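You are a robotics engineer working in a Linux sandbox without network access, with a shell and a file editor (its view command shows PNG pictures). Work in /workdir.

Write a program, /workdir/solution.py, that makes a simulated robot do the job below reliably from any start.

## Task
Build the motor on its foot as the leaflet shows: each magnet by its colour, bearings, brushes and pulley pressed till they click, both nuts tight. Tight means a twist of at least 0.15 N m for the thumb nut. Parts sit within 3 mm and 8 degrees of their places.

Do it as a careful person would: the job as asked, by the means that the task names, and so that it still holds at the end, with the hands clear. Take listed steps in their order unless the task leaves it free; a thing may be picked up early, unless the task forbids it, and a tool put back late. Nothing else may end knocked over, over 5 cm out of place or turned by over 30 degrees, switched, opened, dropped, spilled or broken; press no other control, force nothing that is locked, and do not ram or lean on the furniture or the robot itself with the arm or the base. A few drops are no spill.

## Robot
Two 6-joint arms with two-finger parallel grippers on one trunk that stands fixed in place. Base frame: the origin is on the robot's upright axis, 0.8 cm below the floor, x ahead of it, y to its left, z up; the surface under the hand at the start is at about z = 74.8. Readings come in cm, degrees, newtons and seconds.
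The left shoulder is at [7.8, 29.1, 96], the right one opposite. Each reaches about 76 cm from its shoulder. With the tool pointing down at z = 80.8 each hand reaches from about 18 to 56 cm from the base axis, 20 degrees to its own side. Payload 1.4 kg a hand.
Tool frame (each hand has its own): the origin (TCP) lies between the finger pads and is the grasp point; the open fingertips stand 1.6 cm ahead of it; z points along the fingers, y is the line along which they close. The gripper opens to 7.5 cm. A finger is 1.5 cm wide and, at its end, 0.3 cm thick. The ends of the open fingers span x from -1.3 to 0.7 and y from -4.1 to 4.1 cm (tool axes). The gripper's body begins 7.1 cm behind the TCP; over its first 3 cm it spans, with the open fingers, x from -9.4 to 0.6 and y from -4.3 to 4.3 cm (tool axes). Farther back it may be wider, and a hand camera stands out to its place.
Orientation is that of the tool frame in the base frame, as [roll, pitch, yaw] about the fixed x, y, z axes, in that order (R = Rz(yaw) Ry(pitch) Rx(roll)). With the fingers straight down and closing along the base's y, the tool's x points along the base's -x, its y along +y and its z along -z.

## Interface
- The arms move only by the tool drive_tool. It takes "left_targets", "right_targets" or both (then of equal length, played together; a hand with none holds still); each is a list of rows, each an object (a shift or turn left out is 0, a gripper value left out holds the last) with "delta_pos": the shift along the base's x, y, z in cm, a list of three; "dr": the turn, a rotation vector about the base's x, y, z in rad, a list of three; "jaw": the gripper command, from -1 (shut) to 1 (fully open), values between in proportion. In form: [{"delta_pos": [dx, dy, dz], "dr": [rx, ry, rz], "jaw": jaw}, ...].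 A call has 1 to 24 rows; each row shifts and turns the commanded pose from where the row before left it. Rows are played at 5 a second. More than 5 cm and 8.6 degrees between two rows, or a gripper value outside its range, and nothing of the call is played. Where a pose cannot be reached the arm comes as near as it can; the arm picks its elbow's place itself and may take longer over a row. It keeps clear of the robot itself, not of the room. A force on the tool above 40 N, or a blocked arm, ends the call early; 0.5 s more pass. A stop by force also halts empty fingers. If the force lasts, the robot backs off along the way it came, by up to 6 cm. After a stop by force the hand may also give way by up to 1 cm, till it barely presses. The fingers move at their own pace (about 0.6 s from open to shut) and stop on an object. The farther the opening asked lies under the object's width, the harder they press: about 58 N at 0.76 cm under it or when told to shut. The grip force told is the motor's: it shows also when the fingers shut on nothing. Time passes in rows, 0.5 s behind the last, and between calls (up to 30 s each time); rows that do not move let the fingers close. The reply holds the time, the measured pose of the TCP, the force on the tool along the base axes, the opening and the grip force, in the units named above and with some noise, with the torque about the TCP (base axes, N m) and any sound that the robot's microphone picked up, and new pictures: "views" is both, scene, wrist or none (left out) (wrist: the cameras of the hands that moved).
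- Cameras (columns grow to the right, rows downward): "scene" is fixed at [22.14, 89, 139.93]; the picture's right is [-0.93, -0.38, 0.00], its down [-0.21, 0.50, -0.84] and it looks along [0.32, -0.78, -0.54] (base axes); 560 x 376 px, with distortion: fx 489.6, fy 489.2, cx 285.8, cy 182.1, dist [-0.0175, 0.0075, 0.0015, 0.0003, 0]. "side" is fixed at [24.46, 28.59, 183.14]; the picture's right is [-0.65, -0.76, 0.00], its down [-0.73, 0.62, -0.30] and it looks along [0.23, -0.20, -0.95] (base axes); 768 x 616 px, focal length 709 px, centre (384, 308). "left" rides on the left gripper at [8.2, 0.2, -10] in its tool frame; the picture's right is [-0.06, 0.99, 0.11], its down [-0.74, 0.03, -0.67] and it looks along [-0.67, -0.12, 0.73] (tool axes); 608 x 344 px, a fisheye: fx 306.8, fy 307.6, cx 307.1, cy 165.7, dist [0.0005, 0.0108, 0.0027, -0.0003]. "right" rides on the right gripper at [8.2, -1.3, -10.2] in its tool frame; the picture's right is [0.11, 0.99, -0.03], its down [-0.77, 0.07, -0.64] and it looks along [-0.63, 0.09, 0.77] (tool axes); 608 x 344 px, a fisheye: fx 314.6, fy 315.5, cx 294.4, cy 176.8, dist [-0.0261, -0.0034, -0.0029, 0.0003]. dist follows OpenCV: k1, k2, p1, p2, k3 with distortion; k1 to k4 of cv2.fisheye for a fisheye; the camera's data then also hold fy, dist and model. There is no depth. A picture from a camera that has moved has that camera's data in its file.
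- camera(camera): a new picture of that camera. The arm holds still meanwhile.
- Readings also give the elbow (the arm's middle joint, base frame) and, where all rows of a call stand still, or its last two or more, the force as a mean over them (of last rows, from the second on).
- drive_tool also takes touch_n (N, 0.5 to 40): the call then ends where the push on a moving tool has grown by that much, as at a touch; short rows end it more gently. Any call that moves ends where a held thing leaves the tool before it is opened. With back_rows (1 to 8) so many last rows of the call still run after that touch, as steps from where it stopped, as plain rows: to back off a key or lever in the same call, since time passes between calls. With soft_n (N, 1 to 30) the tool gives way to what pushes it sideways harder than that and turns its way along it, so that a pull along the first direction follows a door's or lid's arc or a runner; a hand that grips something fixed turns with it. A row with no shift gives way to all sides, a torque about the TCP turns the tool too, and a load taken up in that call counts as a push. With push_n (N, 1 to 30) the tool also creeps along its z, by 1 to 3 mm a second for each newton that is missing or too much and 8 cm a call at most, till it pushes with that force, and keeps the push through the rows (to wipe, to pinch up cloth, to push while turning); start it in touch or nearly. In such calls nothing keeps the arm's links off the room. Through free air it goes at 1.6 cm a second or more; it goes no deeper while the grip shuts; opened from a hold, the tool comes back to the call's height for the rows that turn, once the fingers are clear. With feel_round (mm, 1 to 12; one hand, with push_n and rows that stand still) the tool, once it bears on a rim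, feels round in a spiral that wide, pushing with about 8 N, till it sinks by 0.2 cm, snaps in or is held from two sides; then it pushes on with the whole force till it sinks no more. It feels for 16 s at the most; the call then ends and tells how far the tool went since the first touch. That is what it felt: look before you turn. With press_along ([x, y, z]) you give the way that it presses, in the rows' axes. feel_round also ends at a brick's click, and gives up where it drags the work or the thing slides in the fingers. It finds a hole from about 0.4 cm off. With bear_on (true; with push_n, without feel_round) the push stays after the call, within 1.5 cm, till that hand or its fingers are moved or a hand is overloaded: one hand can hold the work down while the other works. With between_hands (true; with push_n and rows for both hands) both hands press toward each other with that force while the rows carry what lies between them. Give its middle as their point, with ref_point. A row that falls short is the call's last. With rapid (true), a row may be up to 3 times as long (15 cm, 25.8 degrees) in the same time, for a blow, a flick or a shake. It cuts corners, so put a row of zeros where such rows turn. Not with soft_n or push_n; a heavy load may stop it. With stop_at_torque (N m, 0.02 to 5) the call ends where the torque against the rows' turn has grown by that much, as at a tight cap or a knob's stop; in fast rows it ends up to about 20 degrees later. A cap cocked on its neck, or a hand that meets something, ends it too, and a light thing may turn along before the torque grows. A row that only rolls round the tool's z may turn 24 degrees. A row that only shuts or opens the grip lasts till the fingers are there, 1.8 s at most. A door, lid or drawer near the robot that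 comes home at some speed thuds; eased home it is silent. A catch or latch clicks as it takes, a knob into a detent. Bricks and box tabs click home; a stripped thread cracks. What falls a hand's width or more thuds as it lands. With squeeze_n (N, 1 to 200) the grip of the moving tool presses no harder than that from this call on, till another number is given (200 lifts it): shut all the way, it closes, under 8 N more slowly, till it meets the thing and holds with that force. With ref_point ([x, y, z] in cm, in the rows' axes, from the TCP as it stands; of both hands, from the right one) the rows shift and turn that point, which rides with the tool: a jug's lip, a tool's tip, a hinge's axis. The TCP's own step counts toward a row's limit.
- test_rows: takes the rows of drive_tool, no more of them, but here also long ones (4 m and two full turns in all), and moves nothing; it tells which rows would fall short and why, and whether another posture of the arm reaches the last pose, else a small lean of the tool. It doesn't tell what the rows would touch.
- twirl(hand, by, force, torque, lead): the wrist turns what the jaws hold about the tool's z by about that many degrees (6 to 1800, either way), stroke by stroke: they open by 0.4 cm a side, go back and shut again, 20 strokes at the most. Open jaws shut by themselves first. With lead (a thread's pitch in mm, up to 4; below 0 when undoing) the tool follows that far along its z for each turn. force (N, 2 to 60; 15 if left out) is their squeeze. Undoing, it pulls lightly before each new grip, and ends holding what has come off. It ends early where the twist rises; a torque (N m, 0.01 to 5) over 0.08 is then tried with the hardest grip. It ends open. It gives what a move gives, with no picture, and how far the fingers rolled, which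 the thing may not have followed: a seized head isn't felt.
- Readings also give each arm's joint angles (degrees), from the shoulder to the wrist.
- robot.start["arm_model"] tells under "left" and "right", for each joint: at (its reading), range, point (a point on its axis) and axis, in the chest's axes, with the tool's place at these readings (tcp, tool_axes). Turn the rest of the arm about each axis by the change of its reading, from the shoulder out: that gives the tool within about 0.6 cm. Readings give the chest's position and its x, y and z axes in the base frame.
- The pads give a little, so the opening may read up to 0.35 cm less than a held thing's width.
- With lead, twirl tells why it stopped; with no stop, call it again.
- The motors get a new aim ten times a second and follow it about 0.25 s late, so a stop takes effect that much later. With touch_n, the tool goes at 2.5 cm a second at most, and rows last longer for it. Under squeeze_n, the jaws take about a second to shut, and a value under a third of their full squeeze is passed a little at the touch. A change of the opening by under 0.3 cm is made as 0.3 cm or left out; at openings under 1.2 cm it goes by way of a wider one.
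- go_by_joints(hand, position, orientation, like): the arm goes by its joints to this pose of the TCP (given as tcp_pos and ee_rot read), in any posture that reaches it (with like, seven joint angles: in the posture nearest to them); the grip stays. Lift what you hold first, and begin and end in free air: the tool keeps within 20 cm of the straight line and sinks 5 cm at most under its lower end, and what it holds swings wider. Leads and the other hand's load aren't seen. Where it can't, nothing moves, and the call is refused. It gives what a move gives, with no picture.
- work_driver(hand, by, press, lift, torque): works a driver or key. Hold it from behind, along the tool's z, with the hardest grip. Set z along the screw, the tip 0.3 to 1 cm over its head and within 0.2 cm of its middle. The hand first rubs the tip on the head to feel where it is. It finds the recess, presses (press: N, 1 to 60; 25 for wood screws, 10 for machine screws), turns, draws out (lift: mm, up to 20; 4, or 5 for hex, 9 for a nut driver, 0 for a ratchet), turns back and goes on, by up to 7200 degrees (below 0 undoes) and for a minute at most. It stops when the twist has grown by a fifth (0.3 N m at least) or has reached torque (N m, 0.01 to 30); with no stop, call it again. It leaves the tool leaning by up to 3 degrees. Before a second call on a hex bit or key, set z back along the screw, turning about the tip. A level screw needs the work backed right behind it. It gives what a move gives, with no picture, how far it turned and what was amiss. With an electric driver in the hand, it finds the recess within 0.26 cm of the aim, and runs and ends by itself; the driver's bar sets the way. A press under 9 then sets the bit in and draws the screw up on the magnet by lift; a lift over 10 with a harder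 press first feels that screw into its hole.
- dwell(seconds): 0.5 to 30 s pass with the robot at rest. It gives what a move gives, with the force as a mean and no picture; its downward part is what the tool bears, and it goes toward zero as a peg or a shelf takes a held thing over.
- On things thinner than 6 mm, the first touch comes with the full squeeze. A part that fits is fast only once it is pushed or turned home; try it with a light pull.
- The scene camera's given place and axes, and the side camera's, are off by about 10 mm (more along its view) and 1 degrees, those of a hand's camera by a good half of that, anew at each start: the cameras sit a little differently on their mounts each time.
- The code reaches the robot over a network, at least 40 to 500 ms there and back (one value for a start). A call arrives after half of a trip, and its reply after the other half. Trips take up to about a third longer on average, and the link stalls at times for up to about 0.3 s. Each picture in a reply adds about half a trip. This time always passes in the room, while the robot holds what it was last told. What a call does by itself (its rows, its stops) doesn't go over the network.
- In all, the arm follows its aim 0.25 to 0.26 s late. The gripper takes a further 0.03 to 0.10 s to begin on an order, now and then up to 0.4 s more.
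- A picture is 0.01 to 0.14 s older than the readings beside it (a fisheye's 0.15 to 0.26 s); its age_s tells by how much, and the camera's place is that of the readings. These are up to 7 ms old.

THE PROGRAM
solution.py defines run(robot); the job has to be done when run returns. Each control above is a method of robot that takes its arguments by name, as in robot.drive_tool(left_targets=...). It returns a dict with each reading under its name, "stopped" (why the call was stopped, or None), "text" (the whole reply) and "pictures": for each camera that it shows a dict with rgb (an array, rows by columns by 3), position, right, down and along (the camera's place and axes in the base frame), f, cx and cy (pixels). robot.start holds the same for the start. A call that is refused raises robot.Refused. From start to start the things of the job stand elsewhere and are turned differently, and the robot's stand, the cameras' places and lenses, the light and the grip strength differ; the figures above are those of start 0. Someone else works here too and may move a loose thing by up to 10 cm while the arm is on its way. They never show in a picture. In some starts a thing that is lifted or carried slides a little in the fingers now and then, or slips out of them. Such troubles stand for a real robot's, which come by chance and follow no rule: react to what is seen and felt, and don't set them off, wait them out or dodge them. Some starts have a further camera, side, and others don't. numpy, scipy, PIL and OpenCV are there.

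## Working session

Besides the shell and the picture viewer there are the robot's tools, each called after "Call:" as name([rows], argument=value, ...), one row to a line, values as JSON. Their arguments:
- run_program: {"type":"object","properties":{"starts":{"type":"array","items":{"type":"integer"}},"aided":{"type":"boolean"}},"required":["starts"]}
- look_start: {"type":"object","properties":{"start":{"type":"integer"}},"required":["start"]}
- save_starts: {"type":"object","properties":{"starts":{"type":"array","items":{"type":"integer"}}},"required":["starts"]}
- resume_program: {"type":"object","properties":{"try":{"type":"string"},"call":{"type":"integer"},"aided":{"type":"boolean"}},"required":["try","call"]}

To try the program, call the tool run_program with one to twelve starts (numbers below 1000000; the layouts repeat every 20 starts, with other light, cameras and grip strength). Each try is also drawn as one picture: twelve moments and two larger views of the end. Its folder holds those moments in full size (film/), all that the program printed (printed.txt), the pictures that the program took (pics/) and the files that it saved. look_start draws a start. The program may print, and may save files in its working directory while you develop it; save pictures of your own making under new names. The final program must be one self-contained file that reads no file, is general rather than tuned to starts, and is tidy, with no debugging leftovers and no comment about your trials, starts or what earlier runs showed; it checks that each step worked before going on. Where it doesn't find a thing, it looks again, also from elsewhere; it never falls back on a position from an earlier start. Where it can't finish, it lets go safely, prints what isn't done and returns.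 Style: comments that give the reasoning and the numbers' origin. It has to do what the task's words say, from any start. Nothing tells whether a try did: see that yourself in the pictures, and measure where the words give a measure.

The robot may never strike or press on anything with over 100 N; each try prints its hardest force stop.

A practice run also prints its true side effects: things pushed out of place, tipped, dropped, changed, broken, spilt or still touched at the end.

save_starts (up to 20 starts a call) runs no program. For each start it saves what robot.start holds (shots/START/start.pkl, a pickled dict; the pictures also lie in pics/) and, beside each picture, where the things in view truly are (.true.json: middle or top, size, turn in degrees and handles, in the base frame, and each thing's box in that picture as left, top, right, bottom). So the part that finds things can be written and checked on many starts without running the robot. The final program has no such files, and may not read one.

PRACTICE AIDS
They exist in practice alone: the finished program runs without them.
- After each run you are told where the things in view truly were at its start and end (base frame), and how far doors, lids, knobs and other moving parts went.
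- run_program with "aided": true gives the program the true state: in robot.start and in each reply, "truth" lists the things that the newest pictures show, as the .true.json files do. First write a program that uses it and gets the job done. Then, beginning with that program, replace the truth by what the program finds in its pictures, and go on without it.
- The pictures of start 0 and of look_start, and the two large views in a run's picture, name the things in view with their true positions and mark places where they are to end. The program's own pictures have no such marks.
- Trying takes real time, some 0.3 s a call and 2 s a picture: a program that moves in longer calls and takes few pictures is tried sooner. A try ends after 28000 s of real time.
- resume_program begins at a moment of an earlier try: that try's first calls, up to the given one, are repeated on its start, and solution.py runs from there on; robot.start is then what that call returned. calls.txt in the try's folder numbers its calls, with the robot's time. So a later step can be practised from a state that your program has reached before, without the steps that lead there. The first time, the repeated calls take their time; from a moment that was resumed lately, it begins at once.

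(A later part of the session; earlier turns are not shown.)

```bash
cd /workdir && cat src/g_room.py src/i_find.py; cat sy.sh; cat ed.py
```

```text
# ---------------------------------------------------------------- keeping clear

def finger_balls():
    """Balls (x, y, z, radius) that fill one finger, its pad at y = 0."""
    balls = []
    for z, radius in ((1.42, .18), (1.0, .2), (0.5, .24), (-0.1, .3), (-0.8, .37), (-1.6, .5), (-2.6, .7), (-4.2, 1.0), (-5.7, 1.25), (-7.0, 1.2)):
        back = np.interp(z, (-3.7, -3.4, -2.2, 1.6), (-9.4, -7.4, -3.8, -0.57))
        count = int((0.66 - back - 2 * radius) / (1.7 * radius)) + 2
        balls += [[x, radius, z, radius] for x in np.linspace(back + radius, 0.66 - radius, count)]
    return np.array(balls)


def string_of_balls(a, b, radius):
    return np.c_[np.linspace(a, b, int(np.linalg.norm(np.subtract(b, a)) / (1.5 * radius)) + 2)] @ np.eye(3, 4) + [0, 0, 0, radius]


FINGER_BALLS = finger_balls()
PALM_BALLS = np.vstack([string_of_balls([x, -3.3, -8.0], [x, 3.3, -8.0], 1.25) for x in np.linspace(-8.3, -0.5, 5)]
                       + [string_of_balls([-4.4, 0, -11], [-4.4, 0, -17], 3.7)])
LEVERS = np.array([0.8, 0.8, 0.6, 0.35, 0.3, 0.2])                    # cm that a degree of each joint moves the hand
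SHELF = np.array([[-30.0, -43.0, 60.0], [18.0, 43.0, 90.0]])         # the robot's own stand, in front of its trunk


def placed(T, balls):
    centres = balls[..., :3] @ np.swapaxes(T[..., :3, :3], -1, -2) + T[..., None, :3, 3]
    return np.concatenate([centres, np.broadcast_to(balls[..., 3:], centres.shape[:-1] + (1,))], -1)


def hand_balls(arm):
    camera = apply(arm.mount, [0, 0, -1.3])
    return np.vstack([FINGER_BALLS, FINGER_BALLS * [1, -1, 1, 1], PALM_BALLS, string_of_balls([0, 0, -12.5], camera, 1.0), [*camera, 1.8]])


def body_balls(body):
    """Points on a body's hull, about a centimetre apart, as balls without size."""
    corners = body.shape.corners
    corners = corners[np.unique((corners / 0.9).round(), axis=0, return_index=True)[1]]
    return body.world(corners) @ np.eye(3, 4)


def arm_balls(arm, q, width, loaded=True):
    kin, links, hand = arm.kin, arm.kin.links(q), hand_balls(arm)
    if loaded and arm.held:
        hand = np.vstack([hand, body_balls(arm.held.at(arm.hold))])
    slide = np.zeros_like(hand)
    slide[:2 * len(FINGER_BALLS), 1] = np.repeat([0.5, -0.5], len(FINGER_BALLS))
    hand = hand + np.multiply.outer(width, slide)
    return np.concatenate([placed(links[5] @ kin.tool0, hand),
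                           placed(links[3], string_of_balls(kin.points[3], kin.points[4] + [2.5, 0, 0], 3.8)),
                           placed(links[2], string_of_balls(kin.points[2] + [2, 0, 4], kin.points[3], 4.2))], -2)


class Room:
    """All that the arms have to keep clear of."""
    ARM_GAP = 3.0                      # nearer than this, the robot refuses to bring its arms together

    def __init__(self, table):
        self.table, self.bodies = table, []
        self.accounted = np.zeros(MAP_SIZE[::-1], bool)
        self.open = np.full(MAP_SIZE[::-1], 50, np.float32)     # cm to the nearest unknown thing, for each map cell

    def map_unknown(self):
        """Where no picture shows bare table and no known body hides it, something unknown may stand."""
        unseen = self.table.weight == 0
        cells = self.table.points(np.stack(np.meshgrid(*map(np.arange, MAP_SIZE)), -1))
        for body in self.bodies:
            self.accounted |= body.distance(cells + 0.5 * UP) < 1.5
        unseen &= ~self.accounted & ((cells[..., 0] > 40) | (np.abs(cells[..., 1]) > 58))
        unseen = cv2.morphologyEx(unseen.astype(np.uint8), cv2.MORPH_OPEN, disc(2 * GRID))
        self.open = (cv2.distanceTransform(1 - unseen, cv2.DIST_L2, 5) - cv2.distanceTransform(unseen, cv2.DIST_L2, 5)) / GRID + 0.5

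    def without(self, *bodies):
        return [body for body in self.bodies if body not in bodies]

    def gaps(self, balls, skip=()):
        """How far each ball is from the table, the robot's stand, the unknown things and the bodies."""
        points, radii = balls[..., :3].reshape(-1, 3), balls[..., 3].ravel()
        height = points[:, 2] - self.table.z
        # Unknown things count as 25 cm high. Ahead of the robot stands the leaflet, which leans back by some 40 degrees.
        base = points[:, :2] - np.outer(0.5 * height * np.clip((60 - np.abs(points[:, 1])) / 5, 0, 1), [1, 0])
        unknown = np.maximum(sample(self.open, (base - MAP_LOW) * GRID) + 0.15 * height, height - 25)
        shelf = np.linalg.norm(points - np.clip(points, *SHELF), axis=1)
        gaps = np.minimum(np.minimum(height, shelf), unknown) - radii
        for body in self.without(*skip):
            offset = points - body.middle()
            near = np.flatnonzero(np.einsum("ij,ij->i", offset, offset) < (body.shape.radius * body.scale + radii + 2.5) ** 2)
            if len(near):
                gaps[near] = np.minimum(gaps[near], body.distance(points[near], 6) - radii[near])
        return gaps.reshape(balls.shape[:-1])

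    def arm_gaps(self, arm, balls):
        other = arm_balls(arm.other, arm.other.angles(), arm.other.width)
        other = other[(other[:, 3] > 1.5) | (np.arange(len(other)) % 4 == 0)]
        return (cdist(balls[..., :3].reshape(-1, 3), other[:, :3]) - other[:, 3]).min(1).reshape(balls.shape[:-1]) - balls[..., 3] - self.ARM_GAP

    def route(self, arm, goal, width):
        """Corners of a short way through free air to the joint angles goal, or None."""
        start, skip = arm.angles(), (arm.held,)
        width = max(width, arm.width)

        def gaps(balls):
            return np.minimum(self.gaps(balls, skip), self.arm_gaps(arm, balls) + 1.5)

        ends = arm_balls(arm, np.array([start, goal]), width)
        end_gaps = gaps(ends).min(1, keepdims=True)

        def clear(a, b):
            travel = np.linalg.norm(np.diff(arm_balls(arm, np.linspace(a, b, 4), width), axis=0), axis=-1).sum(0).max()
            path = np.linspace(a, b, int(travel / 1.5) + 2)
            for part in (path[2::5], path):
                balls = arm_balls(arm, part, width)
                # 2 cm of room cover the arm's lag; near its ends a way only has to be gaining room.
                need = (end_gaps - 0.3 + 0.05 * np.linalg.norm(balls[:, None] - ends, axis=-1)).min(1)
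                if len(part) and (gaps(balls) < np.minimum(need, 2.0)).any():
                    return False
            return True

        if clear(start, goal):
            return [goal]
        rng = np.random.default_rng(0)

        def stations(q):
            T = arm.kin.forward(q)
            lifted, margins = arm.kin.solve([shifted(T, way * far) for way in (UP, -T[:3, 2]) for far in (3, 6, 10, 15)])
            found = [*lifted[margins > 3], *(q - [0, back, 0, 0, 0, 0] for back in (4, 9, 15, 24))]
            found += [q + (HOME - q) * rng.uniform(0, 1, 6) * [rng.uniform(), 1, 1, 1, 1, 1] for _ in range(14)]
            return [q] + [s for s in found if clear(q, s)]

        def length(*corners):
            return np.linalg.norm(np.diff(corners, axis=0) * LEVERS, axis=1).sum()

        for a, b in sorted(itertools.product(stations(start), stations(goal)), key=lambda pair: length(start, *pair, goal))[1:]:
            if clear(a, b):
                return [q for q in (a, b) if q is not start and q is not goal] + [goal]
        return None


# ---------------------------------------------------------------- finding the parts

# Mean and spread of each material's log brightness, red over green and green over blue, all against the table's.
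COLOURS = {
    "dark": ((-0.6, 0.12, -0.21), (0.4, 0.07, 0.08)), "steel": ((-0.35, 0.1, -0.13), (0.42, 0.09, 0.08)),
    "light": ((0.25, 0.11, -0.22), (0.28, 0.06, 0.06)), "cream": ((0.22, 0.14, -0.11), (0.28, 0.05, 0.06)),
    "red": ((-0.65, 1.1, -0.13), (0.35, 0.27, 0.18)), "blue": ((-0.25, -0.36, -0.75), (0.32, 0.16, 0.18)),
    "brass": ((-0.15, 0.3, 0.48), (0.38, 0.08, 0.18)), "yellow": ((0.2, 0.3, 0.9), (0.36, 0.1, 0.25)),
    "copper": ((-0.4, 0.75, 0.4), (0.4, 0.18, 0.28)), "orange": ((0.0, 0.44, 0.02), (0.3, 0.13, 0.1)),
    "wood": ((0.0, 0.34, 0.18), (0.4, 0.06, 0.09))}
CHANNEL = {name: k for k, name in enumerate(COLOURS)}
# The colour that gives a part away, and how many there are.
KIT = {"foot": ("dark", 1), "block": ("wood", 1), "can": ("steel", 1), "armature": ("copper", 1), "shield": ("light", 1),
       "fan": ("cream", 1), "red magnet": ("red", 1), "blue magnet": ("blue", 1), "pulley": ("dark", 1),
       "bearing": ("orange", 2), "nut": ("brass", 2), "brush": ("yellow", 2), "spacer": ("brass", 1)}

SURE, LIKELY = 0.47, 0.36              # ratings of a match, from 0 to 1; by chance things reach some 0.3


def likeness(misses):
    """Near 1 within two spreads, and a half at 2.8."""
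    return 1 / (1 + ((misses ** 2).sum(-1) / 8) ** 3)


def faces(kind):
    """The ways in which a part may lie, each with the turns about the upright that look different."""
    up, over, side, back, edge = (about(axis, turn) for axis, turn in [([1, 0, 0], a) for a in (0, 180, 90, -90)] + [([0, 1, 0], 90)])
    full, half = range(0, 360, 15), range(0, 180, 15)
    return {"foot": [(up, half), (up, full[12:])], "block": [(up, half), (up, full[12:])], "shield": [(up, half), (over, half)],
            "magnet": [(side, half), (up, full), (back, half)], "brush": [(side, full), (edge, full), (up, half[::2]), (over, half[::2])],
            "armature": [(up, [0]), (about([1, 0, 0], 68), full), (about([1, 0, 0], 108), full)], "fan": [(up, [0, 15, 30]), (over, [0])],
            "nut": [(up, [0]), (over, [0]), (side, full[::2])]}.get(kind.split()[-1], [(up, [0]), (side, half)])


class Finder:
    """Looks for parts in registered views: colour suggests places, the outline picks the pose, the edges confirm it."""
    CELL = 4                           # map cells to a cell of the search

    def __init__(self, room, views, known, near=None):
        self.table, self.views, self.known, self.near = room.table, views, [], near
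        self.rejected = []
        self.cells = self.table.points(np.stack(np.meshgrid(*(np.arange(0, n, self.CELL) for n in MAP_SIZE)), -1) + 1.5)
        # What is dropped may come to lie on the foot's plate or on the block.
        for body in (body for body in known if body.kind in ("foot", "block")):
            self.cells[body.covers(self.cells), 2] += body.shape.prisms[1].high * body.scale
        self.free = {view: self.unblocked(view) for view in views}
        self.maps = [self.materials(view) for view in views]
        self.votes = {height: [self.voters(view, height) for view in views] for height in (0.6, 1.8, 5.0)}
        # Parts lie in gaps of the bare table that are less than 16 cm wide; the leaflet and the room are wider.
        bare = np.pad((self.table.weight[::self.CELL, ::self.CELL] > 0).astype(np.uint8), 20)
        bare = cv2.morphologyEx(bare, cv2.MORPH_OPEN, disc(2))
        self.on_table = cv2.morphologyEx(bare, cv2.MORPH_CLOSE, disc(16))[20:-20, 20:-20]
        if near is not None:
            self.on_table &= np.linalg.norm(self.cells - near, axis=-1) < 16
        for body in known:
            self.explain(body)

    def unblocked(self, view):
        """1 where a view shows neither its own hand nor the other arm."""
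        free, other, (tool, width) = view.free, view.arm.other, view.other_hand
        balls = arm_balls(other, other.kin.solve(tool)[0], width, loaded=False)
        for offset, uv, radius in zip(balls[:, :3] - view.T[:3, 3], view.project(balls[:, :3]), balls[:, 3]):
            if unit(offset) @ view.T[:3, 2] > 0.2:
                cv2.circle(free, tuple(map(int, uv)), int((1.25 * radius + 0.3) * view.lens.focal[0] / np.linalg.norm(offset)), 0, -1)
        return free

    def materials(self, view):
        """For each pixel, in 255ths, how like each material it is, and last how unlike the table."""
        logs = np.log(blur(view.rgb.astype(np.float32), 0.6) + 8)
        tint = tints(logs) - self.table.tint[view.arm.side]
        bare = (np.abs(tint[..., 0]) < 0.06) * (np.abs(tint[..., 1]) < 0.2) * self.free[view]
        light, share = (cv2.resize(blur(cv2.resize(a.astype(np.float32), None, fx=1 / 8, fy=1 / 8, interpolation=cv2.INTER_AREA), 6), a.shape[::-1])
                        for a in (bare * logs[..., 1], bare))
        bright = logs[..., 1] - (light + 0.01 * light.sum() / (share.sum() + 1e-6)) / (share + 0.01)
        colour = np.dstack([bright, tint @ np.linalg.inv([[-0.4, 1], [0.6, 0.3]])]).astype(np.float32)
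        # The table's grain is redder than its ground, and shadows make it darker.
        thing = 1 - likeness((np.dstack([bright, tint]) - [-0.06, 0, 0.06]) / [0.13, 0.028, 0.075])
        layers = [likeness((colour - np.float32(mean)) / np.float32(width)) * thing for mean, width in COLOURS.values()]
        for metal in ("steel", "brass", "copper"):
            layers[CHANNEL[metal]] = np.maximum(layers[CHANNEL[metal]], np.clip(5 * bright - 1.1, 0, 0.5))       # it may glare
        return (255 * np.array([*layers, thing]) * self.free[view]).astype(np.uint8)

    def pixels(self, view, points):
        uv = view.project(points).round().astype(np.int32)
        return np.clip(uv[..., 1], 0, view.lens.shape[0] - 1), np.clip(uv[..., 0], 0, view.lens.shape[1] - 1)

    def voters(self, view, height):
        pixels = self.pixels(view, self.cells + height * UP)
        return pixels, self.free[view][pixels] / (1 + (np.linalg.norm(self.cells - view.T[:3, 3], axis=-1) / 45) ** 6).astype(np.float32)

    def explain(self, body):
        """Takes a body's own pixels out of the search."""
        self.known.append(body)
        own = [CHANNEL[prism.colour] for prism in body.shape.prisms]
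        for view, maps in zip(self.views, self.maps):
            mask = np.zeros(view.lens.shape, np.uint8)
            if unit(body.middle() - view.T[:3, 3]) @ view.T[:3, 2] > 0.3:
                for prism in body.shape.prisms:
                    cv2.fillConvexPoly(mask, cv2.convexHull(view.project(body.world(prism.corners())).round().astype(np.int32)), 1)
                rows, columns = cv2.dilate(mask, disc(2)).nonzero()
                maps[:, rows, columns] = maps[:, rows, columns] * (1 - maps[own][:, rows, columns].max(0) / 255)
                maps[-1, rows, columns] = 0

    def places(self, kind, count):
        """Points on the table where most views show a patch of the part's colour and size."""
        channel, radius = CHANNEL[KIT[kind][0]], np.sort(np.ptp(SHAPES[kind].box, axis=0))[1] / 2 * GRID / self.CELL
        merit = np.zeros(self.cells.shape[:2], np.float32)
        for votes in (votes for height, votes in self.votes.items() if height < SHAPES[kind].box[1, 2]):
            share = sum(maps[channel][pixels] * weight for maps, (pixels, weight) in zip(self.maps, votes)) / (sum(w for _, w in votes) + 0.1)
            share = (share / 255) ** 2 * self.on_table
            merit = np.maximum(merit, blur(share, 0.5 * radius) - blur(share, 1.3 * radius + 1))
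        found = []
        while len(found) < count and merit.max() > (0.2 * found[0][0] if found else 0.005):
            found.append((merit.max(), self.cells.reshape(-1, 3)[merit.argmax()]))
            merit[np.linalg.norm(self.cells - found[-1][1], axis=-1) < radius * self.CELL / GRID + 1] = 0
        return [place for _, place in found] + ([] if self.near is None else [self.near])

    def witnesses(self, body, count=3):
        """The views that show a place best."""
        points = body.corners()[::3] * 0.7 + 0.3 * body.middle()
        merits = [unhidden(view, points, self.known).mean() / ((view.T[:3, 3] - body.middle()) ** 2).sum() for view in self.views]
        return [k for k in np.argsort(merits)[:-count - 1:-1] if merits[k] > 0.25 * max(merits)]

    def overlap(self, body, which, shifts):
        """For each shift of the body, the share that its outline and colours have in common with what is seen there."""
        common, joint, size = np.zeros(len(shifts)), np.full(len(shifts), 5.0), 26
        for k in which:
            view, maps, eye = self.views[k], self.maps[k], self.views[k].T[:3, 3]
            axes = np.linalg.svd((body.middle() - eye)[None])[2][1:]
            steps = np.linspace(-1, 1, size) * (np.abs((body.corners() - body.middle()) @ axes.T).max() * 1.25 + 0.25)
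            points = body.middle() + np.stack(np.meshgrid(steps, steps), -1).reshape(-1, 2) @ axes
            rays = unit(points - eye)
            depths = body.entries(eye, rays)
            inside = np.isfinite(depths.min(0))
            points[inside] = eye + rays[inside] * depths.min(0)[inside, None]
            outside = cv2.distanceTransform((~inside).reshape(size, size).astype(np.uint8), cv2.DIST_L2, 3).ravel()
            seen = unhidden(view, points, self.known)
            channels = np.array([CHANNEL[prism.colour] for prism in body.shape.prisms])[depths.argmin(0)[inside & seen]]
            own, round_about = (self.pixels(view, points[chosen & seen] + shifts[:, None]) for chosen in (inside, (outside > 0) & (outside < 3.2)))
            within, beyond = (maps[(np.unique(channels)[:, None, None], *pixels)].max(0, initial=0) for pixels in (own, round_about))
            common += (0.8 * maps[(channels, *own)] + 0.2 * within).sum(1) / 255
            joint += len(channels) + (0.7 * beyond + 0.3 * maps[-1][round_about]).sum(1) / 255
        return common / joint

    def guesses(self, kind, scale, place):
        """For each face that the part may lie on, its likeliest pose near a place, with the overlap and the views."""
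        reach = 0.35 * SHAPES[kind].radius + 0.5
        shifts = np.array(list(itertools.product(*[np.linspace(-reach, reach, 11)] * 2, [0])))
        for face, turns in faces(kind):
            trials, which = [], None
            for turn in turns:
                body = Body(kind, pose(about(UP, turn) @ face), scale)
                body.T = shifted(grounded(body, place[2]), (place - body.middle()) * [1, 1, 0])
                which = which or self.witnesses(body)
                shares = self.overlap(body, which, shifts)
                trials.append((shares.max(), body.at(shifted(body.T, shifts[shares.argmax()])), which))
            _, body, _ = max(trials, key=lambda trial: trial[0])
            # The patch may have been one end of the part, so the best guess can move on.
            shares = self.overlap(body, which, 0.7 * shifts)
            yield shares.max(), body.at(shifted(body.T, 0.7 * shifts[shares.argmax()])), which

    def confirm(self, body, which, sizing=False):
        """Fits a guess to the edges, and rates it by both outline and edges."""
        views = [self.views[k] for k in which]
        basis = on_table(0 if is_round(body) and upright(body) else 7, 0.12 + 0.05 * body.shape.radius)
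        for _ in range(3 * sizing):
            body.scale *= Fit([body], views, basis, self.known, zoom=0.04).size
        fit = Fit([body], views, basis, self.known, rounds=4, zoom=0.015)
        body.info = (self.overlap(body, which, np.zeros((1, 3)))[0], fit.support)
        # A true part shows a third of its edges or more. Its plain underside has few that could be missed, so it has to fit better.
        return math.sqrt(body.info[0] * fit.support) * min(3 * fit.support, 1) * (0.8 if body.T[2, 2] < -0.7 else 1)

    def fits_in(self, body):
        inner = 0.8 * body.corners() + 0.2 * body.middle()
        return all(other.distance(inner).min() > -0.15 and np.linalg.norm(other.middle() - body.middle()) > 1.2 for other in self.known)

    def search(self, kind, scale, count):
        """Likely parts of a kind, as pairs of rating and body. Without a scale, their size is measured too."""
        places, found = self.places(kind, count + 4), []
        for block in (body for body in self.known if body.kind == "block" and body.T[2, 2] > 0 and kind == "brush"):
            hollows = block.world([[POCKET, 0, 0.6], *([x, 0, 0.8] for x in SLOTS)])
            places = [*hollows, *(place for place in places if np.linalg.norm((hollows - place)[:, :2], axis=1).min() > 1.5)]
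        for place in places:
            guesses = list(self.guesses(kind, scale or 1.0, place))
            least = max(0.7 * max(share for share, _, _ in guesses), 0.2)
            rated = [(self.confirm(body, which, not scale), body) for share, body, which in guesses if share > least]
            found += sorted((pair for pair in rated if self.fits_in(pair[1])), key=lambda pair: pair[0])[-1:]
            if sum(merit > 0.55 for merit, _ in found) >= count:
                break
        return found

    def collect(self, wanted, scale, ratings=(SURE, LIKELY)):
        """Finds what it can of a list of kinds. Where two kinds claim one place, the better match has it."""
        wanted, found = list(wanted), []
        for least in ratings:
            rated = [pair for kind in dict.fromkeys(wanted) for pair in self.search(kind, scale, wanted.count(kind))]
            for merit, body in sorted(rated, key=lambda pair: -pair[0]):
                if merit > least and body.kind in wanted and self.fits_in(body):
                    wanted.remove(body.kind)
                    found.append(body)
                    self.explain(body)
                    body.merit = merit
                elif self.fits_in(body):
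                    self.rejected.append((merit, body))
        return found
# sy.sh RUN START [grep] : compact say.txt ; env A,B = call range, T tail, C columns
cat runs/$(printf %03d $1)_start$2/say.txt | grep -v '^    ' | awk -v a=${A:-0} -v b=${B:-99999} '{n=substr($1,2)+0; if(n>=a&&n<=b)print}' | sed 's/ t[0-9]* / /; s/  */ /g; s/\[ /[/g; s/ \]/]/g; s/\(\.[0-9][0-9]\)[0-9]*/\1/g; s/\b0\././g' | grep -E "${3:-.}" | cut -c1-${C:-150} | tail -${T:-70}
def sub(f,*pairs):
    s=open(f).read()
    for a,b in zip(pairs[::2],pairs[1::2]):
        assert s.count(a)==1,(f,a,s.count(a)); s=s.replace(a,b)
    open(f,'w').write(s)
def between(f,a,b,new):
    s=open(f).read();assert s.count(a)==1,(f,a,s.count(a));i=s.index(a);j=s.index(b,i+1) if b else len(s)
    open(f,'w').write(s[:i]+new+s[j:])
```

```bash
cd /workdir && sed -n 1,300p src/j_hands.py
```

```text
# ---------------------------------------------------------------- looking, picking and placing

# Postures whose pictures overlap and cover an arm's side of the table, with the fingers 15 cm or more above it.
SURVEY = np.array([[-35, 12, 92, 76, 90, 0], [-25, 42, 58, 70, 90, -80], [-10, 42, 58, 80, 110, 70], [0, 0, 110, 70, 90, 0],
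                   [10, 42, 58, 75, 70, -70], [25, 45, 55, 60, 90, 0], [30, 42, 58, 75, 70, 85], [50, 25, 80, 75, 105, 90],
                   [50, 10, 95, 75, 90, 20]], float)
HAND_HEIGHT = 25.0                     # the hands start about this far above the table


class Worker:
    def __init__(self, robot):
        self.robot = robot
        self.arms = left, right = [Arm(robot, "left"), Arm(robot, "right")]
        left.other, right.other = right, left
        self.table = Table(left.reading[2, 3] - HAND_HEIGHT)
        self.room = Room(self.table)
        self.rng = np.random.default_rng(0)
        self.motor, self.keep_free, self.last_seen, self.flaws = [], [], [], []
        self.scale, self.turners, self.sway, self.block_drawn = None, {}, 1.5, False

    def picture(self, arm):
        reply = self.robot.camera(camera=arm.side)
        return View(arm, reply["pictures"][arm.side])

    def look(self, arm):
        view = self.picture(arm)
        self.table.register(view)
        arm.believe(view.T @ inverse(arm.mount))
        return view

    def survey(self):
        views = []
        self.arms[1].follow([SURVEY[0]])
        for arm in self.arms:
            own = []
            for q in SURVEY:
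                arm.follow([q], 4.0, jaw=0)
                own.append(self.picture(arm))
            arm.follow([HOME], 4.0, jaw=OPEN)
            own.append(self.picture(arm))
            find_mount(arm, own[::3])
            views += own
        for view in views:
            view.T = view.predicted()
        self.table.calibrate(self.arms, views)
        return views

    def sweep(self):
        """New views of the whole table, each from a little beside a posture of the survey."""
        views = []
        for arm in self.arms:
            self.park(arm.other)
            for q in SURVEY + self.rng.uniform(-1, 1, SURVEY.shape) * [7, 0, 0, 5, 5, 20]:
                with contextlib.suppress(Failure):
                    self.go(arm, q, 0)
                    views.append(self.look(arm))
        return views

    def look_round(self, point):
        """Views of a point from above, from up to four different sides."""
        views = []
        for arm in self.arms * 2:
            q = outlooks(self.room, arm, point, self.rng, 24, 40)
            if len(q):
                eyes = unit((arm.kin.forward(q) @ arm.mount)[:, :3, 3] - point)
                alike = sum(np.exp(6 * eyes @ unit(view.T[:3, 3] - point) - 6) for view in views)
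                with contextlib.suppress(Failure):
                    self.go(arm, q[(travel(arm, q) / 60 + 2 * alike - 2 * eyes[:, 2]).argmin()], OPEN)
                    views.append(self.look(arm))
        return views

    def missing(self):
        known = [body.kind for body in self.room.bodies]
        return [kind for kind, (_, count) in KIT.items() for _ in range(count - known.count(kind))]

    def forget(self, body):
        if body in self.room.without(*self.motor):
            self.room.bodies.remove(body)
            self.last_seen.append(np.r_[body.middle()[:2], self.table.z])

    def find_anew(self, body, *riders):
        """Looks from several sides for a loose body near where it is thought to be; its riders go along."""
        views = self.look_round(body.middle())
        found = views and Finder(self.room, views, self.room.without(body, *riders), body.middle()).collect([body.kind], self.scale)
        if not found:
            self.forget(body)
            raise Failure(f"the {body.kind} isn't found again")
        say("anew", body.kind, difference(found[0].T, body.T) * [57, 57, 57, 1, 1, 1], found[0].merit, tr(body.kind))
        for each in (*riders, body):
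            each.T = found[0].T @ inverse(body.T) @ each.T

    def review(self, views):
        """Forgets the loose things that views from near by don't show in their places."""
        for body in self.room.without(*self.motor, *(arm.held for arm in self.arms)):
            near = [view for view in views if np.linalg.norm(view.T[:3, 3] - body.middle()) < 45]
            fit = Fit([body.at(body.T)], near, on_table(2, 0.15), self.room.without(body))
            if fit.count > 25 and fit.support < 0.27:
                say("review: lost", body.kind, "%.2f" % fit.support, fit.count, body.middle(), tr(body.kind))
                self.forget(body)

    def take_stock(self, views, near=None):
        """Looks in views for what is missing: first the foot, which tells the kit's size, then the block, which may hold parts."""
        if not views:
            return
        self.review(views)
        finder = Finder(self.room, views, self.room.bodies, near)
        if not self.motor:
            self.motor = finder.collect(["foot"], None)
            self.room.bodies += self.motor
        if self.motor:
            self.scale = self.motor[0].scale
            for wanted in ({"block"}, KIT.keys() - {"block"}):
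                new = finder.collect([kind for kind in self.missing() if kind in wanted], self.scale)
                say("found", *[f"{b.kind[:5]}{b.middle()[:2].round(1)}{b.T[2,2]:.0f}/{b.merit:.2f}" for b in new])
                self.room.bodies += new
        self.room.map_unknown()

    def look_again(self):
        """Looks for missing parts where they were last seen, then in the block, then all over the table."""
        def look_where_lost():
            for _ in range(4):
                if self.missing() and self.last_seen:
                    place = self.last_seen.pop(0)
                    say("LOOK AGAIN", self.missing(), place)
                    self.take_stock(self.look_round(place), place)
            self.last_seen = []

        look_where_lost()
        for block in [body for body in self.room.bodies if body.kind == "block" and "brush" in self.missing()]:
            with contextlib.suppress(Failure):
                self.find_anew(block)
            self.last_seen.append(block.world([POCKET, 0, 0.6]))
        look_where_lost()
        if self.missing():
            say("LOOK AGAIN", self.missing(), None)
            self.take_stock(self.sweep())
        look_where_lost()

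    def headroom(self, arm, T, width, polite=False):
        """How far above pose T the hand is out from between things; if polite, it stays short of the other arm."""
        heights = np.array([0, 1.5, 3, 4.5, 6, 8, 10, 12])
        q, margins = arm.kin.solve([shifted(T, height * UP) for height in heights])
        balls = arm_balls(arm, q, width)
        apart = self.room.arm_gaps(arm, balls).min(1)
        count = max(np.cumprod((margins > 3) & ((apart >= min(apart[0], 0.5)) | (not polite))).sum(), 1)
        return heights[np.minimum(self.room.gaps(balls[:count], (arm.held,)).min(1), 1.8).argmax()]

    def go(self, arm, goal, jaw=None, polite=False):
        """Moves through free air to a tool pose or to joint angles. Unless it is polite, the other arm makes way for it."""
        width = arm.width if jaw is None else jaw
        rise = self.headroom(arm, arm.tool(), arm.width, polite)
        if rise:
            self.glide(arm, shifted(arm.tool(), rise * UP), step=1.5, polite=polite)
        T = goal if np.ndim(goal) == 2 else arm.kin.forward(goal)
        rise = self.headroom(arm, T, width, polite)
        q = arm.kin.solve([shifted(T, rise * UP), T])[0]
        free = self.room.arm_gaps(arm, arm_balls(arm, q, width)).min() > 0.5
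        corners = self.room.route(arm, q[0], width) if free else None
        if corners is None and not polite:
            self.park(arm.other)
            corners = self.room.route(arm, q[0], width)
        if corners is None:
            raise Failure(f"the {arm.side} arm finds no free way")
        if np.abs(q[0] - arm.q).max() > 20:
            arm.residue = np.zeros(6)
        stopped = arm.follow(corners, jaw=jaw) or rise and arm.follow(arm.line(shifted(T, 0.8 * rise * UP), T), 1.2)
        if stopped:
            raise Failure(f"the {arm.side} arm was stopped: {stopped}")

    def park(self, arm):
        if np.abs(arm.angles() - HOME).max() > 5:
            self.go(arm, HOME, polite=True)

    def glide(self, arm, *poses, step=0.7, polite=False, **options):
        """Moves along straight lines through tool poses. Returns why it stopped early, or None."""
        corners = arm.line(*poses)
        if not polite and self.room.arm_gaps(arm, arm_balls(arm, np.array(corners), arm.width)).min() < 0.5:
            self.park(arm.other)
        return arm.follow(corners, step, **options)

    def slide(self, arm, shift, step=1.0, **options):
        return self.glide(arm, shifted(arm.tool(), shift), step=step, **options)

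    def locate(self, arm, body, turn, shift):
        """Finds a body on the table anew. It lies at a known height, so a misfit in height is the camera's."""
        view = self.look(arm)
        bases = [spread((0, 0, k * turn), (k * shift, k * shift, 0.08)) for k in (1, 3)]
        fit = widening_fit([body], [view], bases, self.room.without(body), 0.4)
        body.T = shifted(body.T, -fit.twist[5] * UP)
        arm.believe(shifted(arm.tool(), -fit.twist[5] * UP))
        return fit

    def pinch(self, grasp):
        arm, body = grasp.arm, grasp.body
        T = body.T @ inverse(grasp.hold)
        rise = min(body.corners()[:, 2].max() - apply(T, TIP)[2], 2.5) + 1.8
        self.go(arm, shifted(T, rise * UP), grasp.opening)
        fit = self.locate(arm, body, 4, 0.3)
        say("pick", body.kind, arm.side, "lean %.0f open %.1f" % (lean(arm.tool()), grasp.opening), fit.twist[2:], "sup %.2f" % fit.support)
        if fit.support < 0.23 and fit.count > 15:                   # with fewer edge points it is hidden, and the fingers will tell
            self.forget(body)
            raise Failure(f"the {body.kind} isn't where it was")
        T = body.T @ inverse(grasp.hold)
        self.glide(arm, shifted(T, (rise - 1.3) * UP), step=1.0)
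        self.glide(arm, shifted(T, 0.2 * UP))
        fit = self.locate(arm, body, 1, 0.1)
        T = body.T @ inverse(grasp.hold)
        e0 = apply(T, TIP) - apply(arm.tool(), TIP)
        e1 = arm.trim(T)
        say("  refit", fit.twist[3:], "err", e0, e1)
        arm.grip(0)
        self.feel_hold(grasp)

    def scoop(self, body, block):
        """Takes a brush out of the block's round pocket and lays it on the table, or first brings it away from the wall."""
        headings, leans = (a.ravel() for a in np.meshgrid(np.arange(-180, 180, 4), np.arange(12, 49, 4)))

        def poses(depth):
            # This offset from the pocket's middle lets both edges of the tapered fingers meet its rim together.
            aside = compass(*headings) * (0.024 * leans - 0.42)[:, None]
            return downward(block.world([POCKET, 0, 2.4 - depth]) + aside + np.outer(0.6 * np.sin(np.radians(leans)), UP), headings, leans)

        self.find_anew(body)
        tools, across = poses(0.7), unit(np.cross(UP, body.T[:3, 2]))
        # Where the brush crosses the line between the fingers' deepest corners, and half its width there.
        square = tools[:, :3, 1] @ across
        offsets, halves = (body.middle() - apply(tools, CORNER)) @ across / square, 0.59 * body.scale / np.abs(square)
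        # For combing, the opened hand is tilted so that one finger reaches down by the wall and the other stays above the block.
        outs, combs = np.sign(offsets)[:, None] * tools[:, :3, 1], tools.copy()
        tilts = Rotation.from_rotvec(18 * np.cross(outs, UP), degrees=True)
        combs[:, :3, :3] = tilts.as_matrix() @ tools[:, :3, :3]
        combs = shifted(combs, apply(tools - combs, CORNER) + 0.85 * outs + 3.6 * tilts.apply(outs))
        by_wall = np.abs(offsets) > np.maximum(0.8 * body.scale - halves, 0.15)
        costs = np.array([rating(self.room, arm, tools, 2.2, block) + reach_cost(self.room, arm, poses(1.7))
                          + np.where(by_wall, rating(self.room, arm, combs, 7.2, block), 0) for arm in self.arms])
        # The fingers' wedge stands upright at a lean of about 24 degrees.
        costs += np.where(np.abs(square) > 0.6, np.abs(leans - 24) / 12 + 3 * np.abs(offsets) + 20 * halves, np.inf)
        if np.isinf(costs.min()):
            return self.rake(block)
        side, k = np.unravel_index(costs.argmin(), costs.shape)
        arm, opening = self.arms[side], min(2 * halves[k] + 0.75, 2.05 * body.scale)
        say("scoop", arm.side, headings[k], leans[k], "square %.2f offset %.2f" % (square[k], offsets[k]), block.local(body.middle()))
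        if by_wall[k]:
            return self.comb(arm, block, inverse(block.T) @ combs[k], np.sign(offsets[k]), halves[k])
        self.go(arm, poses(-2.5)[k], opening)
        for depth in (-0.3, 0.6):
            self.locate(arm, block, 1.5, 0.2)
            T = shifted(poses(depth)[k], np.clip(offsets[k], -0.1, 0.1) * tools[k, :3, 1])
            self.glide(arm, T, free=depth < 0)
            e = arm.trim(T, across=0.08, along=0.25)
        self.land(arm)
        say("  at", e, block.local(apply(arm.tool(), CORNER)))
        arm.wiggle(0.2)
        # The fingers go deeper as they close.
        for width in (opening, opening - 0.32):
            arm.play([arm.command] * 2, jaw=width)
            self.land(arm)
            say("  at", arm.width, block.local(apply(arm.tool(), CORNER)))
        self.views = [self.picture(arm)]
        snap(self, "scoop")
        arm.grip(0)
        self.locate(arm, block, 2, 0.3)
        body.T = shifted(body.T, block.world([POCKET, 0, 1.0]) - body.middle())
        self.feel_hold(Grasp(arm, body, None, 1.18 * body.scale, opening, np.sign(square[k]) * across @ body.T[:3, :3]))
        self.lift(arm)
        self.set_down(arm, self.stops(body))

    def comb(self, arm, block, T, side, half):
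        """From pose T in the block's axes, a finger goes down by the pocket's wall and sweeps in to `half` from the middle."""
        self.go(arm, shifted(block.T @ T, 3 * UP), 7.2)
        for rise in (1.0, 0.0):
            self.locate(arm, block, 1.5, 0.2)
            self.glide(arm, shifted(block.T @ T, rise * UP))
        e = arm.trim(block.T @ T, CORNER - [0, 3.6 * side, 0], along=0.2)
        # Its pad meets the wall about 1.66 from the middle, and pushes the block on by a millimetre or two.
        wall = 7.2 - 2.1 * (1.66 * block.scale + 0.15 - 0.85)
        arm.play([arm.command] * 2, jaw=wall)
        self.slide(arm, -1.2 * UP, 0.4, free=False)
        self.land(arm, CORNER - [0, wall / 2 * side, 0])
        say("  comb", e, arm.width, block.local(apply(arm.tool(), CORNER - [0, wall / 2 * side, 0])))
        self.views = [self.picture(arm)]
        snap(self, "comb")
        for share in (1 / 3, 2 / 3, 1):
            arm.play([arm.command], jaw=wall + 2.1 * share * (1.66 * block.scale - 0.3 - half))
        self.views = [self.picture(arm)]
        snap(self, "comb")
        arm.grip()
        self.slide(arm, 2.5 * UP)
        self.locate(arm, block, 2, 0.3)

    def rake(self, body):
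        """Draws a thing nearer with the shut fingertips over its far edge: rolled on its side, a hand reaches 6 cm farther than it pinches."""
        arm = min(self.arms, key=lambda arm: np.linalg.norm(body.middle() - arm.kin.base))
        out = unit((body.middle() - arm.kin.base) * [1, 1, 0])
        riders = [other for other in self.room.without(body) if self.bearer(other) is body]
        section = np.array([far * out + high * UP for far in np.arange(0, 8, 0.1) for high in np.arange(0, 6, 0.1)])
        edge = max(section[body.distance(body.middle() + section) < 0.05], key=lambda point: point @ (out + 1.5 * UP), default=0 * UP)
        stretched = downward(0, np.full(15, signed_angle(np.eye(3)[0], out, UP)), np.arange(27, 70, 3))
```

```bash
cd /workdir && sed -n 300,540p src/j_hands.py; cat exp/dev.py
```

```text
        stretched = downward(0, np.full(15, signed_angle(np.eye(3)[0], out, UP)), np.arange(27, 70, 3))
        tools = np.vstack([spun(T) for T in stretched])
        tools = shifted(tools, edge + 0.6 * out - apply(tools, CORNER))[tools[:, 2, 0] < 0]
        # The block has to stay within 5 cm of its place; and within 50 cm of a shoulder, reach isn't what is lacking.
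        lengths = [3.0] * (not self.block_drawn) if body.kind == "block" else [7.5, 5.0, 3.0]
        for length, turn in itertools.product(lengths if (body.middle() - arm.kin.base) @ out > 50 else [], (0, 25, -25)):
            pull = about(UP, turn) @ out * -length
            costs = sum(rating(self.room, arm, shifted(tools, body.middle() + share * pull), 0.0, body) for share in (0, 0.5, 1))
            track = np.array([body_balls(body) + np.r_[share * pull, 0.8] for share in np.linspace(0, 1, 8)])
            if np.isfinite(costs.min()) and not in_the_way(self.room.without(body, *self.loose()), track + [0, 0, 0, 1.2]):
                break
        else:
            self.forget(body)
            raise Failure(f"no hand can get at the {body.kind}")
        T = tools[(costs + 10 * tools[:, 2, 2]).argmin()]
        blockers = in_the_way([other for other in self.loose() if other not in (body, *riders)], track)
        if blockers and len(self.keep_free) < 2:
            return self.put_aside(blockers, np.vstack(track))
        self.go(arm, shifted(T, body.middle() + 2 * UP), 0)
        self.locate(arm, body, 4, 0.3)
        self.glide(arm, shifted(T, body.middle() + 0.3 * UP))
        arm.trim(shifted(T, body.middle() + 0.3 * UP), along=0.3)
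        self.land(arm)
        say("rake", pull, body.kind, arm.side, T[2, 2], arm.q, apply(arm.tool(), CORNER) - body.middle(), tr(body.kind))
        arm.play([arm.q] * 3, push=-2 * UP)
        self.slide(arm, pull, 0.4, free=False)
        say("  raked", apply(arm.tool(), CORNER) - body.middle())
        arm.grip()
        self.slide(arm, 3 * UP)
        self.block_drawn |= body.kind == "block"
        for each in (body, *riders):
            each.T = shifted(each.T, pull)
        self.find_anew(body, *riders)

    def feel_hold(self, grasp):
        """Checks what the shut fingers hold."""
        arm, body = grasp.arm, grasp.body
        skew, tips = signed_angle(body.T[:3, :3] @ grasp.way, arm.tool()[:3, 1], UP), apply(arm.tool(), TIP)
        body.T = pose(about(UP, skew), tips) @ shifted(body.T, -tips)
        fit = self.locate(arm, body, 3 + 0.2 * abs(skew), 0.15 + 0.005 * abs(skew))
        say("  width", arm.width, "%.2f" % grasp.width, "skew %.0f moved" % skew, fit.twist[2:], "sup %.2f" % fit.support)
        if abs(arm.width + 0.15 - grasp.width) > 0.45 or fit.support < 0.23 and fit.count > 15:
            arm.grip(min(arm.width + 0.6, OPEN))
            self.slide(arm, 3 * UP)
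            self.forget(body)
            raise Failure(f"the fingers missed the {body.kind}")
        arm.held, arm.hold, arm.grasp = body, inverse(arm.tool()) @ body.T, grasp._replace(width=arm.width + 0.15)

    def lift(self, arm):
        weight = WEIGHTS.get(arm.held.kind, 0.1) * self.scale ** 3
        arm.expect_weight(0.4 * weight)
        self.slide(arm, 3 * UP, push=weight * UP)

    def let_go(self, arm, spare, rise):
        arm.held.T, arm.held = arm.tool() @ arm.hold, None
        arm.grip(min(arm.grasp.width + spare, OPEN))
        self.slide(arm, rise * UP)

    def best_goal(self, arm, goals, extra=0.0, rise=0.0):
        """Of several poses, the one in which the part is best set down as it now sits in the fingers."""
        tools = goals @ inverse(arm.hold)
        for lift in (0.1, 0.4, 1.0):
            costs = rating(self.room, arm, shifted(tools, lift * UP), arm.grasp.opening, arm.held, rise) + extra
            if np.isfinite(costs.min(initial=np.inf)):
                return goals[costs.argmin()]
        raise Failure(f"the {arm.held.kind} can't be set down as it is held")

    def set_down(self, arm, goals, extra=0.0):
        body = arm.held
        try:
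            goal = self.best_goal(arm, goals, extra)
        except Failure:
            goal = self.best_goal(arm, *self.rough_stops(arm))
            say("ROUGH STOP")
        self.go(arm, shifted(goal @ inverse(arm.hold), 2 * UP))
        self.measure_hold(arm, [self.look(arm)])
        T = goal @ inverse(arm.hold)
        self.glide(arm, shifted(T, 0.5 * UP))
        self.land(arm)
        say("  down", difference(arm.tool(), T) * [57, 57, 57, 1, 1, 1])
        self.let_go(arm, arm.grasp.opening - arm.grasp.width, max(3.5, body.corners()[:, 2].max() - apply(T, TIP)[2]))
        body.T = resting(body, self.table.z)
        fit = self.locate(arm, body, 4, 0.4)
        say("  rests", fit.twist[2:], "sup %.2f" % fit.support, tr(body.kind))
        if fit.support < 0.23:
            self.forget(body)
            raise Failure(f"the {body.kind} didn't stay where it was set down")

    def lower(self, arm, depth, point=TIP):
        """Lowers the hand by the shoulder alone, so that no other joint breaks loose."""
        turn = depth / -arm.sinking(point)[2]
        return arm.play([arm.q + [0, arm.band(arm.q)[1] + turn * share, 0, 0, 0, 0] for share in np.linspace(0, 1, 7)])

    def land(self, arm, point=TIP):
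        """Lowers the hand, half a centimetre at a time, till something bears it."""
        for _ in range(5):
            before, turn = apply(arm.tool(), point)[2], 0.5 / -arm.sinking(point)[2]
            start = max(arm.command[1], arm.q[1] + arm.band(arm.q)[1])
            arm.play([np.r_[arm.q[0], start + turn * share, arm.q[2:]] for share in (0.3, 0.7, 1)])
            if before - apply(arm.tool(), point)[2] < 0.2:
                break

    def measure_hold(self, arm, views):
        """Finds how the part sits in the fingers: it can turn about their closing line and slide between the pads."""
        body = arm.held
        body.T = arm.tool() @ arm.hold
        basis = np.kron(np.eye(2), arm.tool()[:3, :3]) @ spread((0.7, 2.5, 0.7), (0.15, 0.05, 0.15))
        fit = widening_fit([body], views, (basis, 3 * basis), self.room.without(body), 0.38, pivot=apply(arm.tool(), TIP))
        before, arm.hold = arm.hold, inverse(arm.tool()) @ body.T
        say("  weight %.1f" % arm.push[2], "hold change", difference(arm.hold, before) * [57, 57, 57, 1, 1, 1], "sup %.2f" % fit.support, fit.count, np.sqrt(np.diag(fit.doubt)) * [57, 57, 57, 10, 10, 10])
        return fit

    def free_spots(self, body, count=6):
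        """Places on the table that an arm reaches easily, with the most room round them; some lie between the arms."""
        spots = np.array([[x, y, self.table.z] for x in range(30, 54, 2) for y in range(-36, 37, 2)], float)
        room = np.min([other.distance(spots + 0.5 * UP) - 0.4 * np.ptp(other.corners()[:, 2]) for other in self.room.without(body)], 0)
        reach = np.array([np.linalg.norm((spots - arm.kin.base)[:, :2], axis=1) for arm in self.arms])
        costs = 10 / np.maximum(room - 0.6 * body.shape.radius, 0.01) + np.clip(reach.max(0) - 52, 0, 10) / 6
        costs += np.maximum(np.abs(reach.min(0) - 40) - 5, 0)
        for balls in self.keep_free:
            low = balls[balls[:, 2] - balls[:, 3] < body.corners()[:, 2].max() + 2]
            if len(low):
                costs[(cdist(spots[:, :2], low[:, :2]) - low[:, 3]).min(1) < body.shape.radius + 1.5] = np.inf
        found = []
        while len(found) < count and costs.min() < 12:
            found.append(spots[costs.argmin()])
            costs[np.linalg.norm(spots - found[-1], axis=1) < 7] = np.inf
        return found

    def stops(self, body):
        """Poses in which the body can be laid down for a change of grasp."""
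        faces = [resting(body, self.table.z)]
        if body.kind not in ("brush", "armature") and not upright(body):
            # Set on its end a little askew, a squat part rights itself; that spares the hand some of the quarter turn.
            askew = 5 if body.shape.box[1, 2] > 3 else 25
            faces += [pose(about(axis, askew + end)) for end in (0, 180)[:1 + either_end(body)]
                      for axis in compass(0, 180, 90, 270)[:2 if askew == 5 else 4]]
        return self.placings(body, faces)

    def rough_stops(self, arm):
        """Poses in which the held part touches the table anyhow, and what it costs that it has to tip from there to rest."""
        body = arm.held
        faces = downward(0, np.zeros(9), np.arange(-15, 46, 7.5)) @ arm.hold
        poses = self.placings(body, faces)
        tips = [10 * np.linalg.norm(difference(resting(body.at(T), 0.0), T)[:3]) for T in faces]
        return poses, np.resize(np.repeat(tips, 12), len(poses))

    def placings(self, body, faces):
        centred = [shifted(T, -body.at(T).middle() * [1, 1, 0]) for T in faces]
        centred = [grounded(body.at(T), 0.0) for T in centred]
        return np.reshape([spun(pose(None, spot), 12) @ T for spot in self.free_spots(body) for T in centred], (-1, 4, 4))

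    def transfer(self, body, goals, rise, liking):
        if either_end(body) and not upright(body):
            goals = np.vstack([goals, reversed_pose(body, goals)])
        if body.T[2, 2] < -0.7 and (goals[:, 2, 2] > 0.7).all():
            # A part that lies upside down is first tipped as far as a hand can, to fall on its side or the right way up.
            for tilt in range(76, 112, 7):
                sides = self.placings(body, [pose(about(axis, tilt)) for axis in compass(0, 90, 180, 270)])
                with contextlib.suppress(Failure):
                    plan = Transfer(self.room, self.arms, body, sides, self.stops(body), any_lean, 0.0, self.rng)
                    say("turn over", tilt, plan.direct)
                    plan.direct = False
                    return plan
        return Transfer(self.room, self.arms, body, goals, self.stops(body), liking, rise, self.rng)

    def fetch(self, body, goals, rise, liking):
        """Takes a body so that it can be set into one of the goal poses, changing the grasp on the table if need be."""
        for _ in range(8):
            if either_end(body) and body.T[2, 2] < -0.7:
                body.T = reversed_pose(body, body.T)
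            t0 = time.time()
            try:
                plan = self.transfer(body, goals, rise, liking)
            except Failure:
                self.get_at(body)
                continue
            say("fetch", body.kind, "hops", len(plan.best_way()) // 2, "cost %.1f" % plan.onward[0], "%.1fs" % (time.time() - t0))
            arm = plan.grasp.arm
            self.pinch(plan.grasp)
            self.lift(arm)
            if not plan.direct:
                self.set_down(arm, plan.ends, plan.end_costs)
                continue
            if either_end(body) and plan.goal[2, 2] < -0.7:
                arm.hold, body.T = reversed_pose(body, arm.hold), reversed_pose(body, body.T)
            return arm
        raise Failure(f"the {body.kind} can't be brought into a good grasp")

    def bearer(self, body):
        """The block, if a body is in it."""
        return next((block for block in self.room.without(body) if block.kind == "block" and block.covers(body.middle())), None)

    def get_at(self, body):
        """Helps where no plain grasp is found."""
        block = self.bearer(body)
        if block and np.linalg.norm(block.local(body.middle()) - [POCKET, 0, 1]) < 1.5:
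            self.scoop(body, block)
        elif not self.make_room(body):
            self.rake(block or body)

    def loose(self):
        return [body for body in self.room.without(*self.motor) if body.kind in PINCHES]

    def put_aside(self, bodies, balls):
        """Moves loose parts to where they don't touch the balls."""
        self.keep_free.append(balls)
        try:
            for body in sorted(bodies, key=lambda body: body.T[0, 3]):
                goals = self.stops(body)
                if is_round(body):
                    goals = goals[goals[:, 2, 2] > 0.7]            # on its side it would roll off
                self.set_down(self.fetch(body, goals, 0.0, any_lean), goals)
        finally:
            self.keep_free.pop()

    def make_room(self, body):
        """Clears away the few parts that most keep an arm from a body. Tells whether there were any."""
        movable, options = [other for other in self.loose() if other is not body], {}
        for arm in self.arms:
            poses, rows = trial_grasps(body, body.corners()[:, 2].min(), self.rng, 3000)
            chosen = self.rng.permutation(np.flatnonzero(np.isfinite(reach_cost(self.room, arm, poses))))[:60]
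            for T, width in zip(poses[chosen], rows[chosen, 0]):
                balls = np.vstack(swollen(arm, arm_balls(arm, arm.kin.solve([T, shifted(T, 3 * UP)])[0], min(width + 1, OPEN))))
                blockers = tuple(other for other in movable if (other.distance(balls[:, :3]) - balls[:, 3]).min() < 0.3)
                if blockers and self.room.gaps(balls, (body, *movable)).min() > 0:
                    options.setdefault(blockers, []).append(balls)
        if not options or len(self.keep_free) > 2:
            return False
        blockers = max(options, key=lambda blockers: len(options[blockers]) / 4 ** len(blockers))
        say("make room", body.kind, [b.kind for b in blockers])
        self.put_aside(blockers, options[blockers][0])
        return True

import pickle, time, os, traceback, sys
np.set_printoptions(suppress=True, precision=2, linewidth=200)
class Log:
    def __init__(s, robot):
        s.r = robot; s.log = [("start", {}, robot.start)]; s.start = robot.start; s.Refused = robot.Refused; s.last = robot.start; s.truth=robot.start.get("truth")
    def __getattr__(s, n):
        if n.startswith('__'): raise AttributeError(n)
        f = getattr(s.r, n)
        def g(**k):
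            t = time.time()
            o = f(**k); o["wall"] = time.time() - t
            s.log.append((n, k, {a:b for a,b in o.items() if a!='pictures'}))
            if "left_tcp_pos" in o: s.last = o
            if o.get("truth"): s.truth=o["truth"]
            x=[l for l in o["text"].split("\n") if not l.startswith(("left_","right_","clock","chest","left joints","right joints"))]
            if any(x) and n!="camera": say("  TEXT",x,[k for k in o if k not in s.start and 'mean' not in k and 'joints allow' not in k and k!='wall'])
            return o
        return g
def say(*a):
    with open("say.txt","a") as f: print("#%d t%.0f"%(len(ROBOT.log)-1+BASE,ROBOT.last["clock"]),*a,file=f)
class P(pickle.Pickler):
    def persistent_id(s,o):
        if isinstance(o,Log): return ("robot",)
        if isinstance(o,Shape): return ("shape",[k for k in SHAPES if SHAPES[k] is o][0])
        if isinstance(o,type) and globals().get(o.__name__) is o and o.__module__==Log.__module__: return ("class",o.__name__)
class U(pickle.Unpickler):
    def persistent_load(s,p): return ROBOT if p[0]=="robot" else SHAPES[p[1]] if p[0]=="shape" else globals()[p[1]]
def checkpoint(name,state):
    with open(f"ck_{name}.pkl","wb") as f: P(f).dump(state)
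    say("CHECKPOINT",name)
def restore(path): return U(open(path,"rb")).load()
ROBOT=None;BASE=0
def run(robot):
    global ROBOT
    ROBOT = r = Log(robot)
    try: main(r)
    except Exception as e:
        say(traceback.format_exc()); print('CRASH',repr(e)[:150])
    finally: pickle.dump(r.log, open("log.pkl", "wb"))
KIND={'ball bearing':'bearing','black pulley':'pulley','blue magnet':'blue magnet','red magnet':'red magnet','brass spacer':'spacer','cooling fan':'fan','copper armature':'armature','end shield':'shield','motor foot':'foot','parts block':'block','steel motor can':'can','thumb nut':'nut','yellow carbon brush':'brush'}
def body_of(t,dz,scale):
    k=KIND[t['name']];R=about(UP,t['yaw'])@about([1,0,0],t['tilt']*(-1 if k=='red magnet' else 1))
    b=Body(k,pose(R),scale);b.T[:3,3]=np.array(t['centre'])-b.middle();b.T[2,3]+=t['foot_top_z'][0]+dz-b.corners()[:,2].min();return b
```

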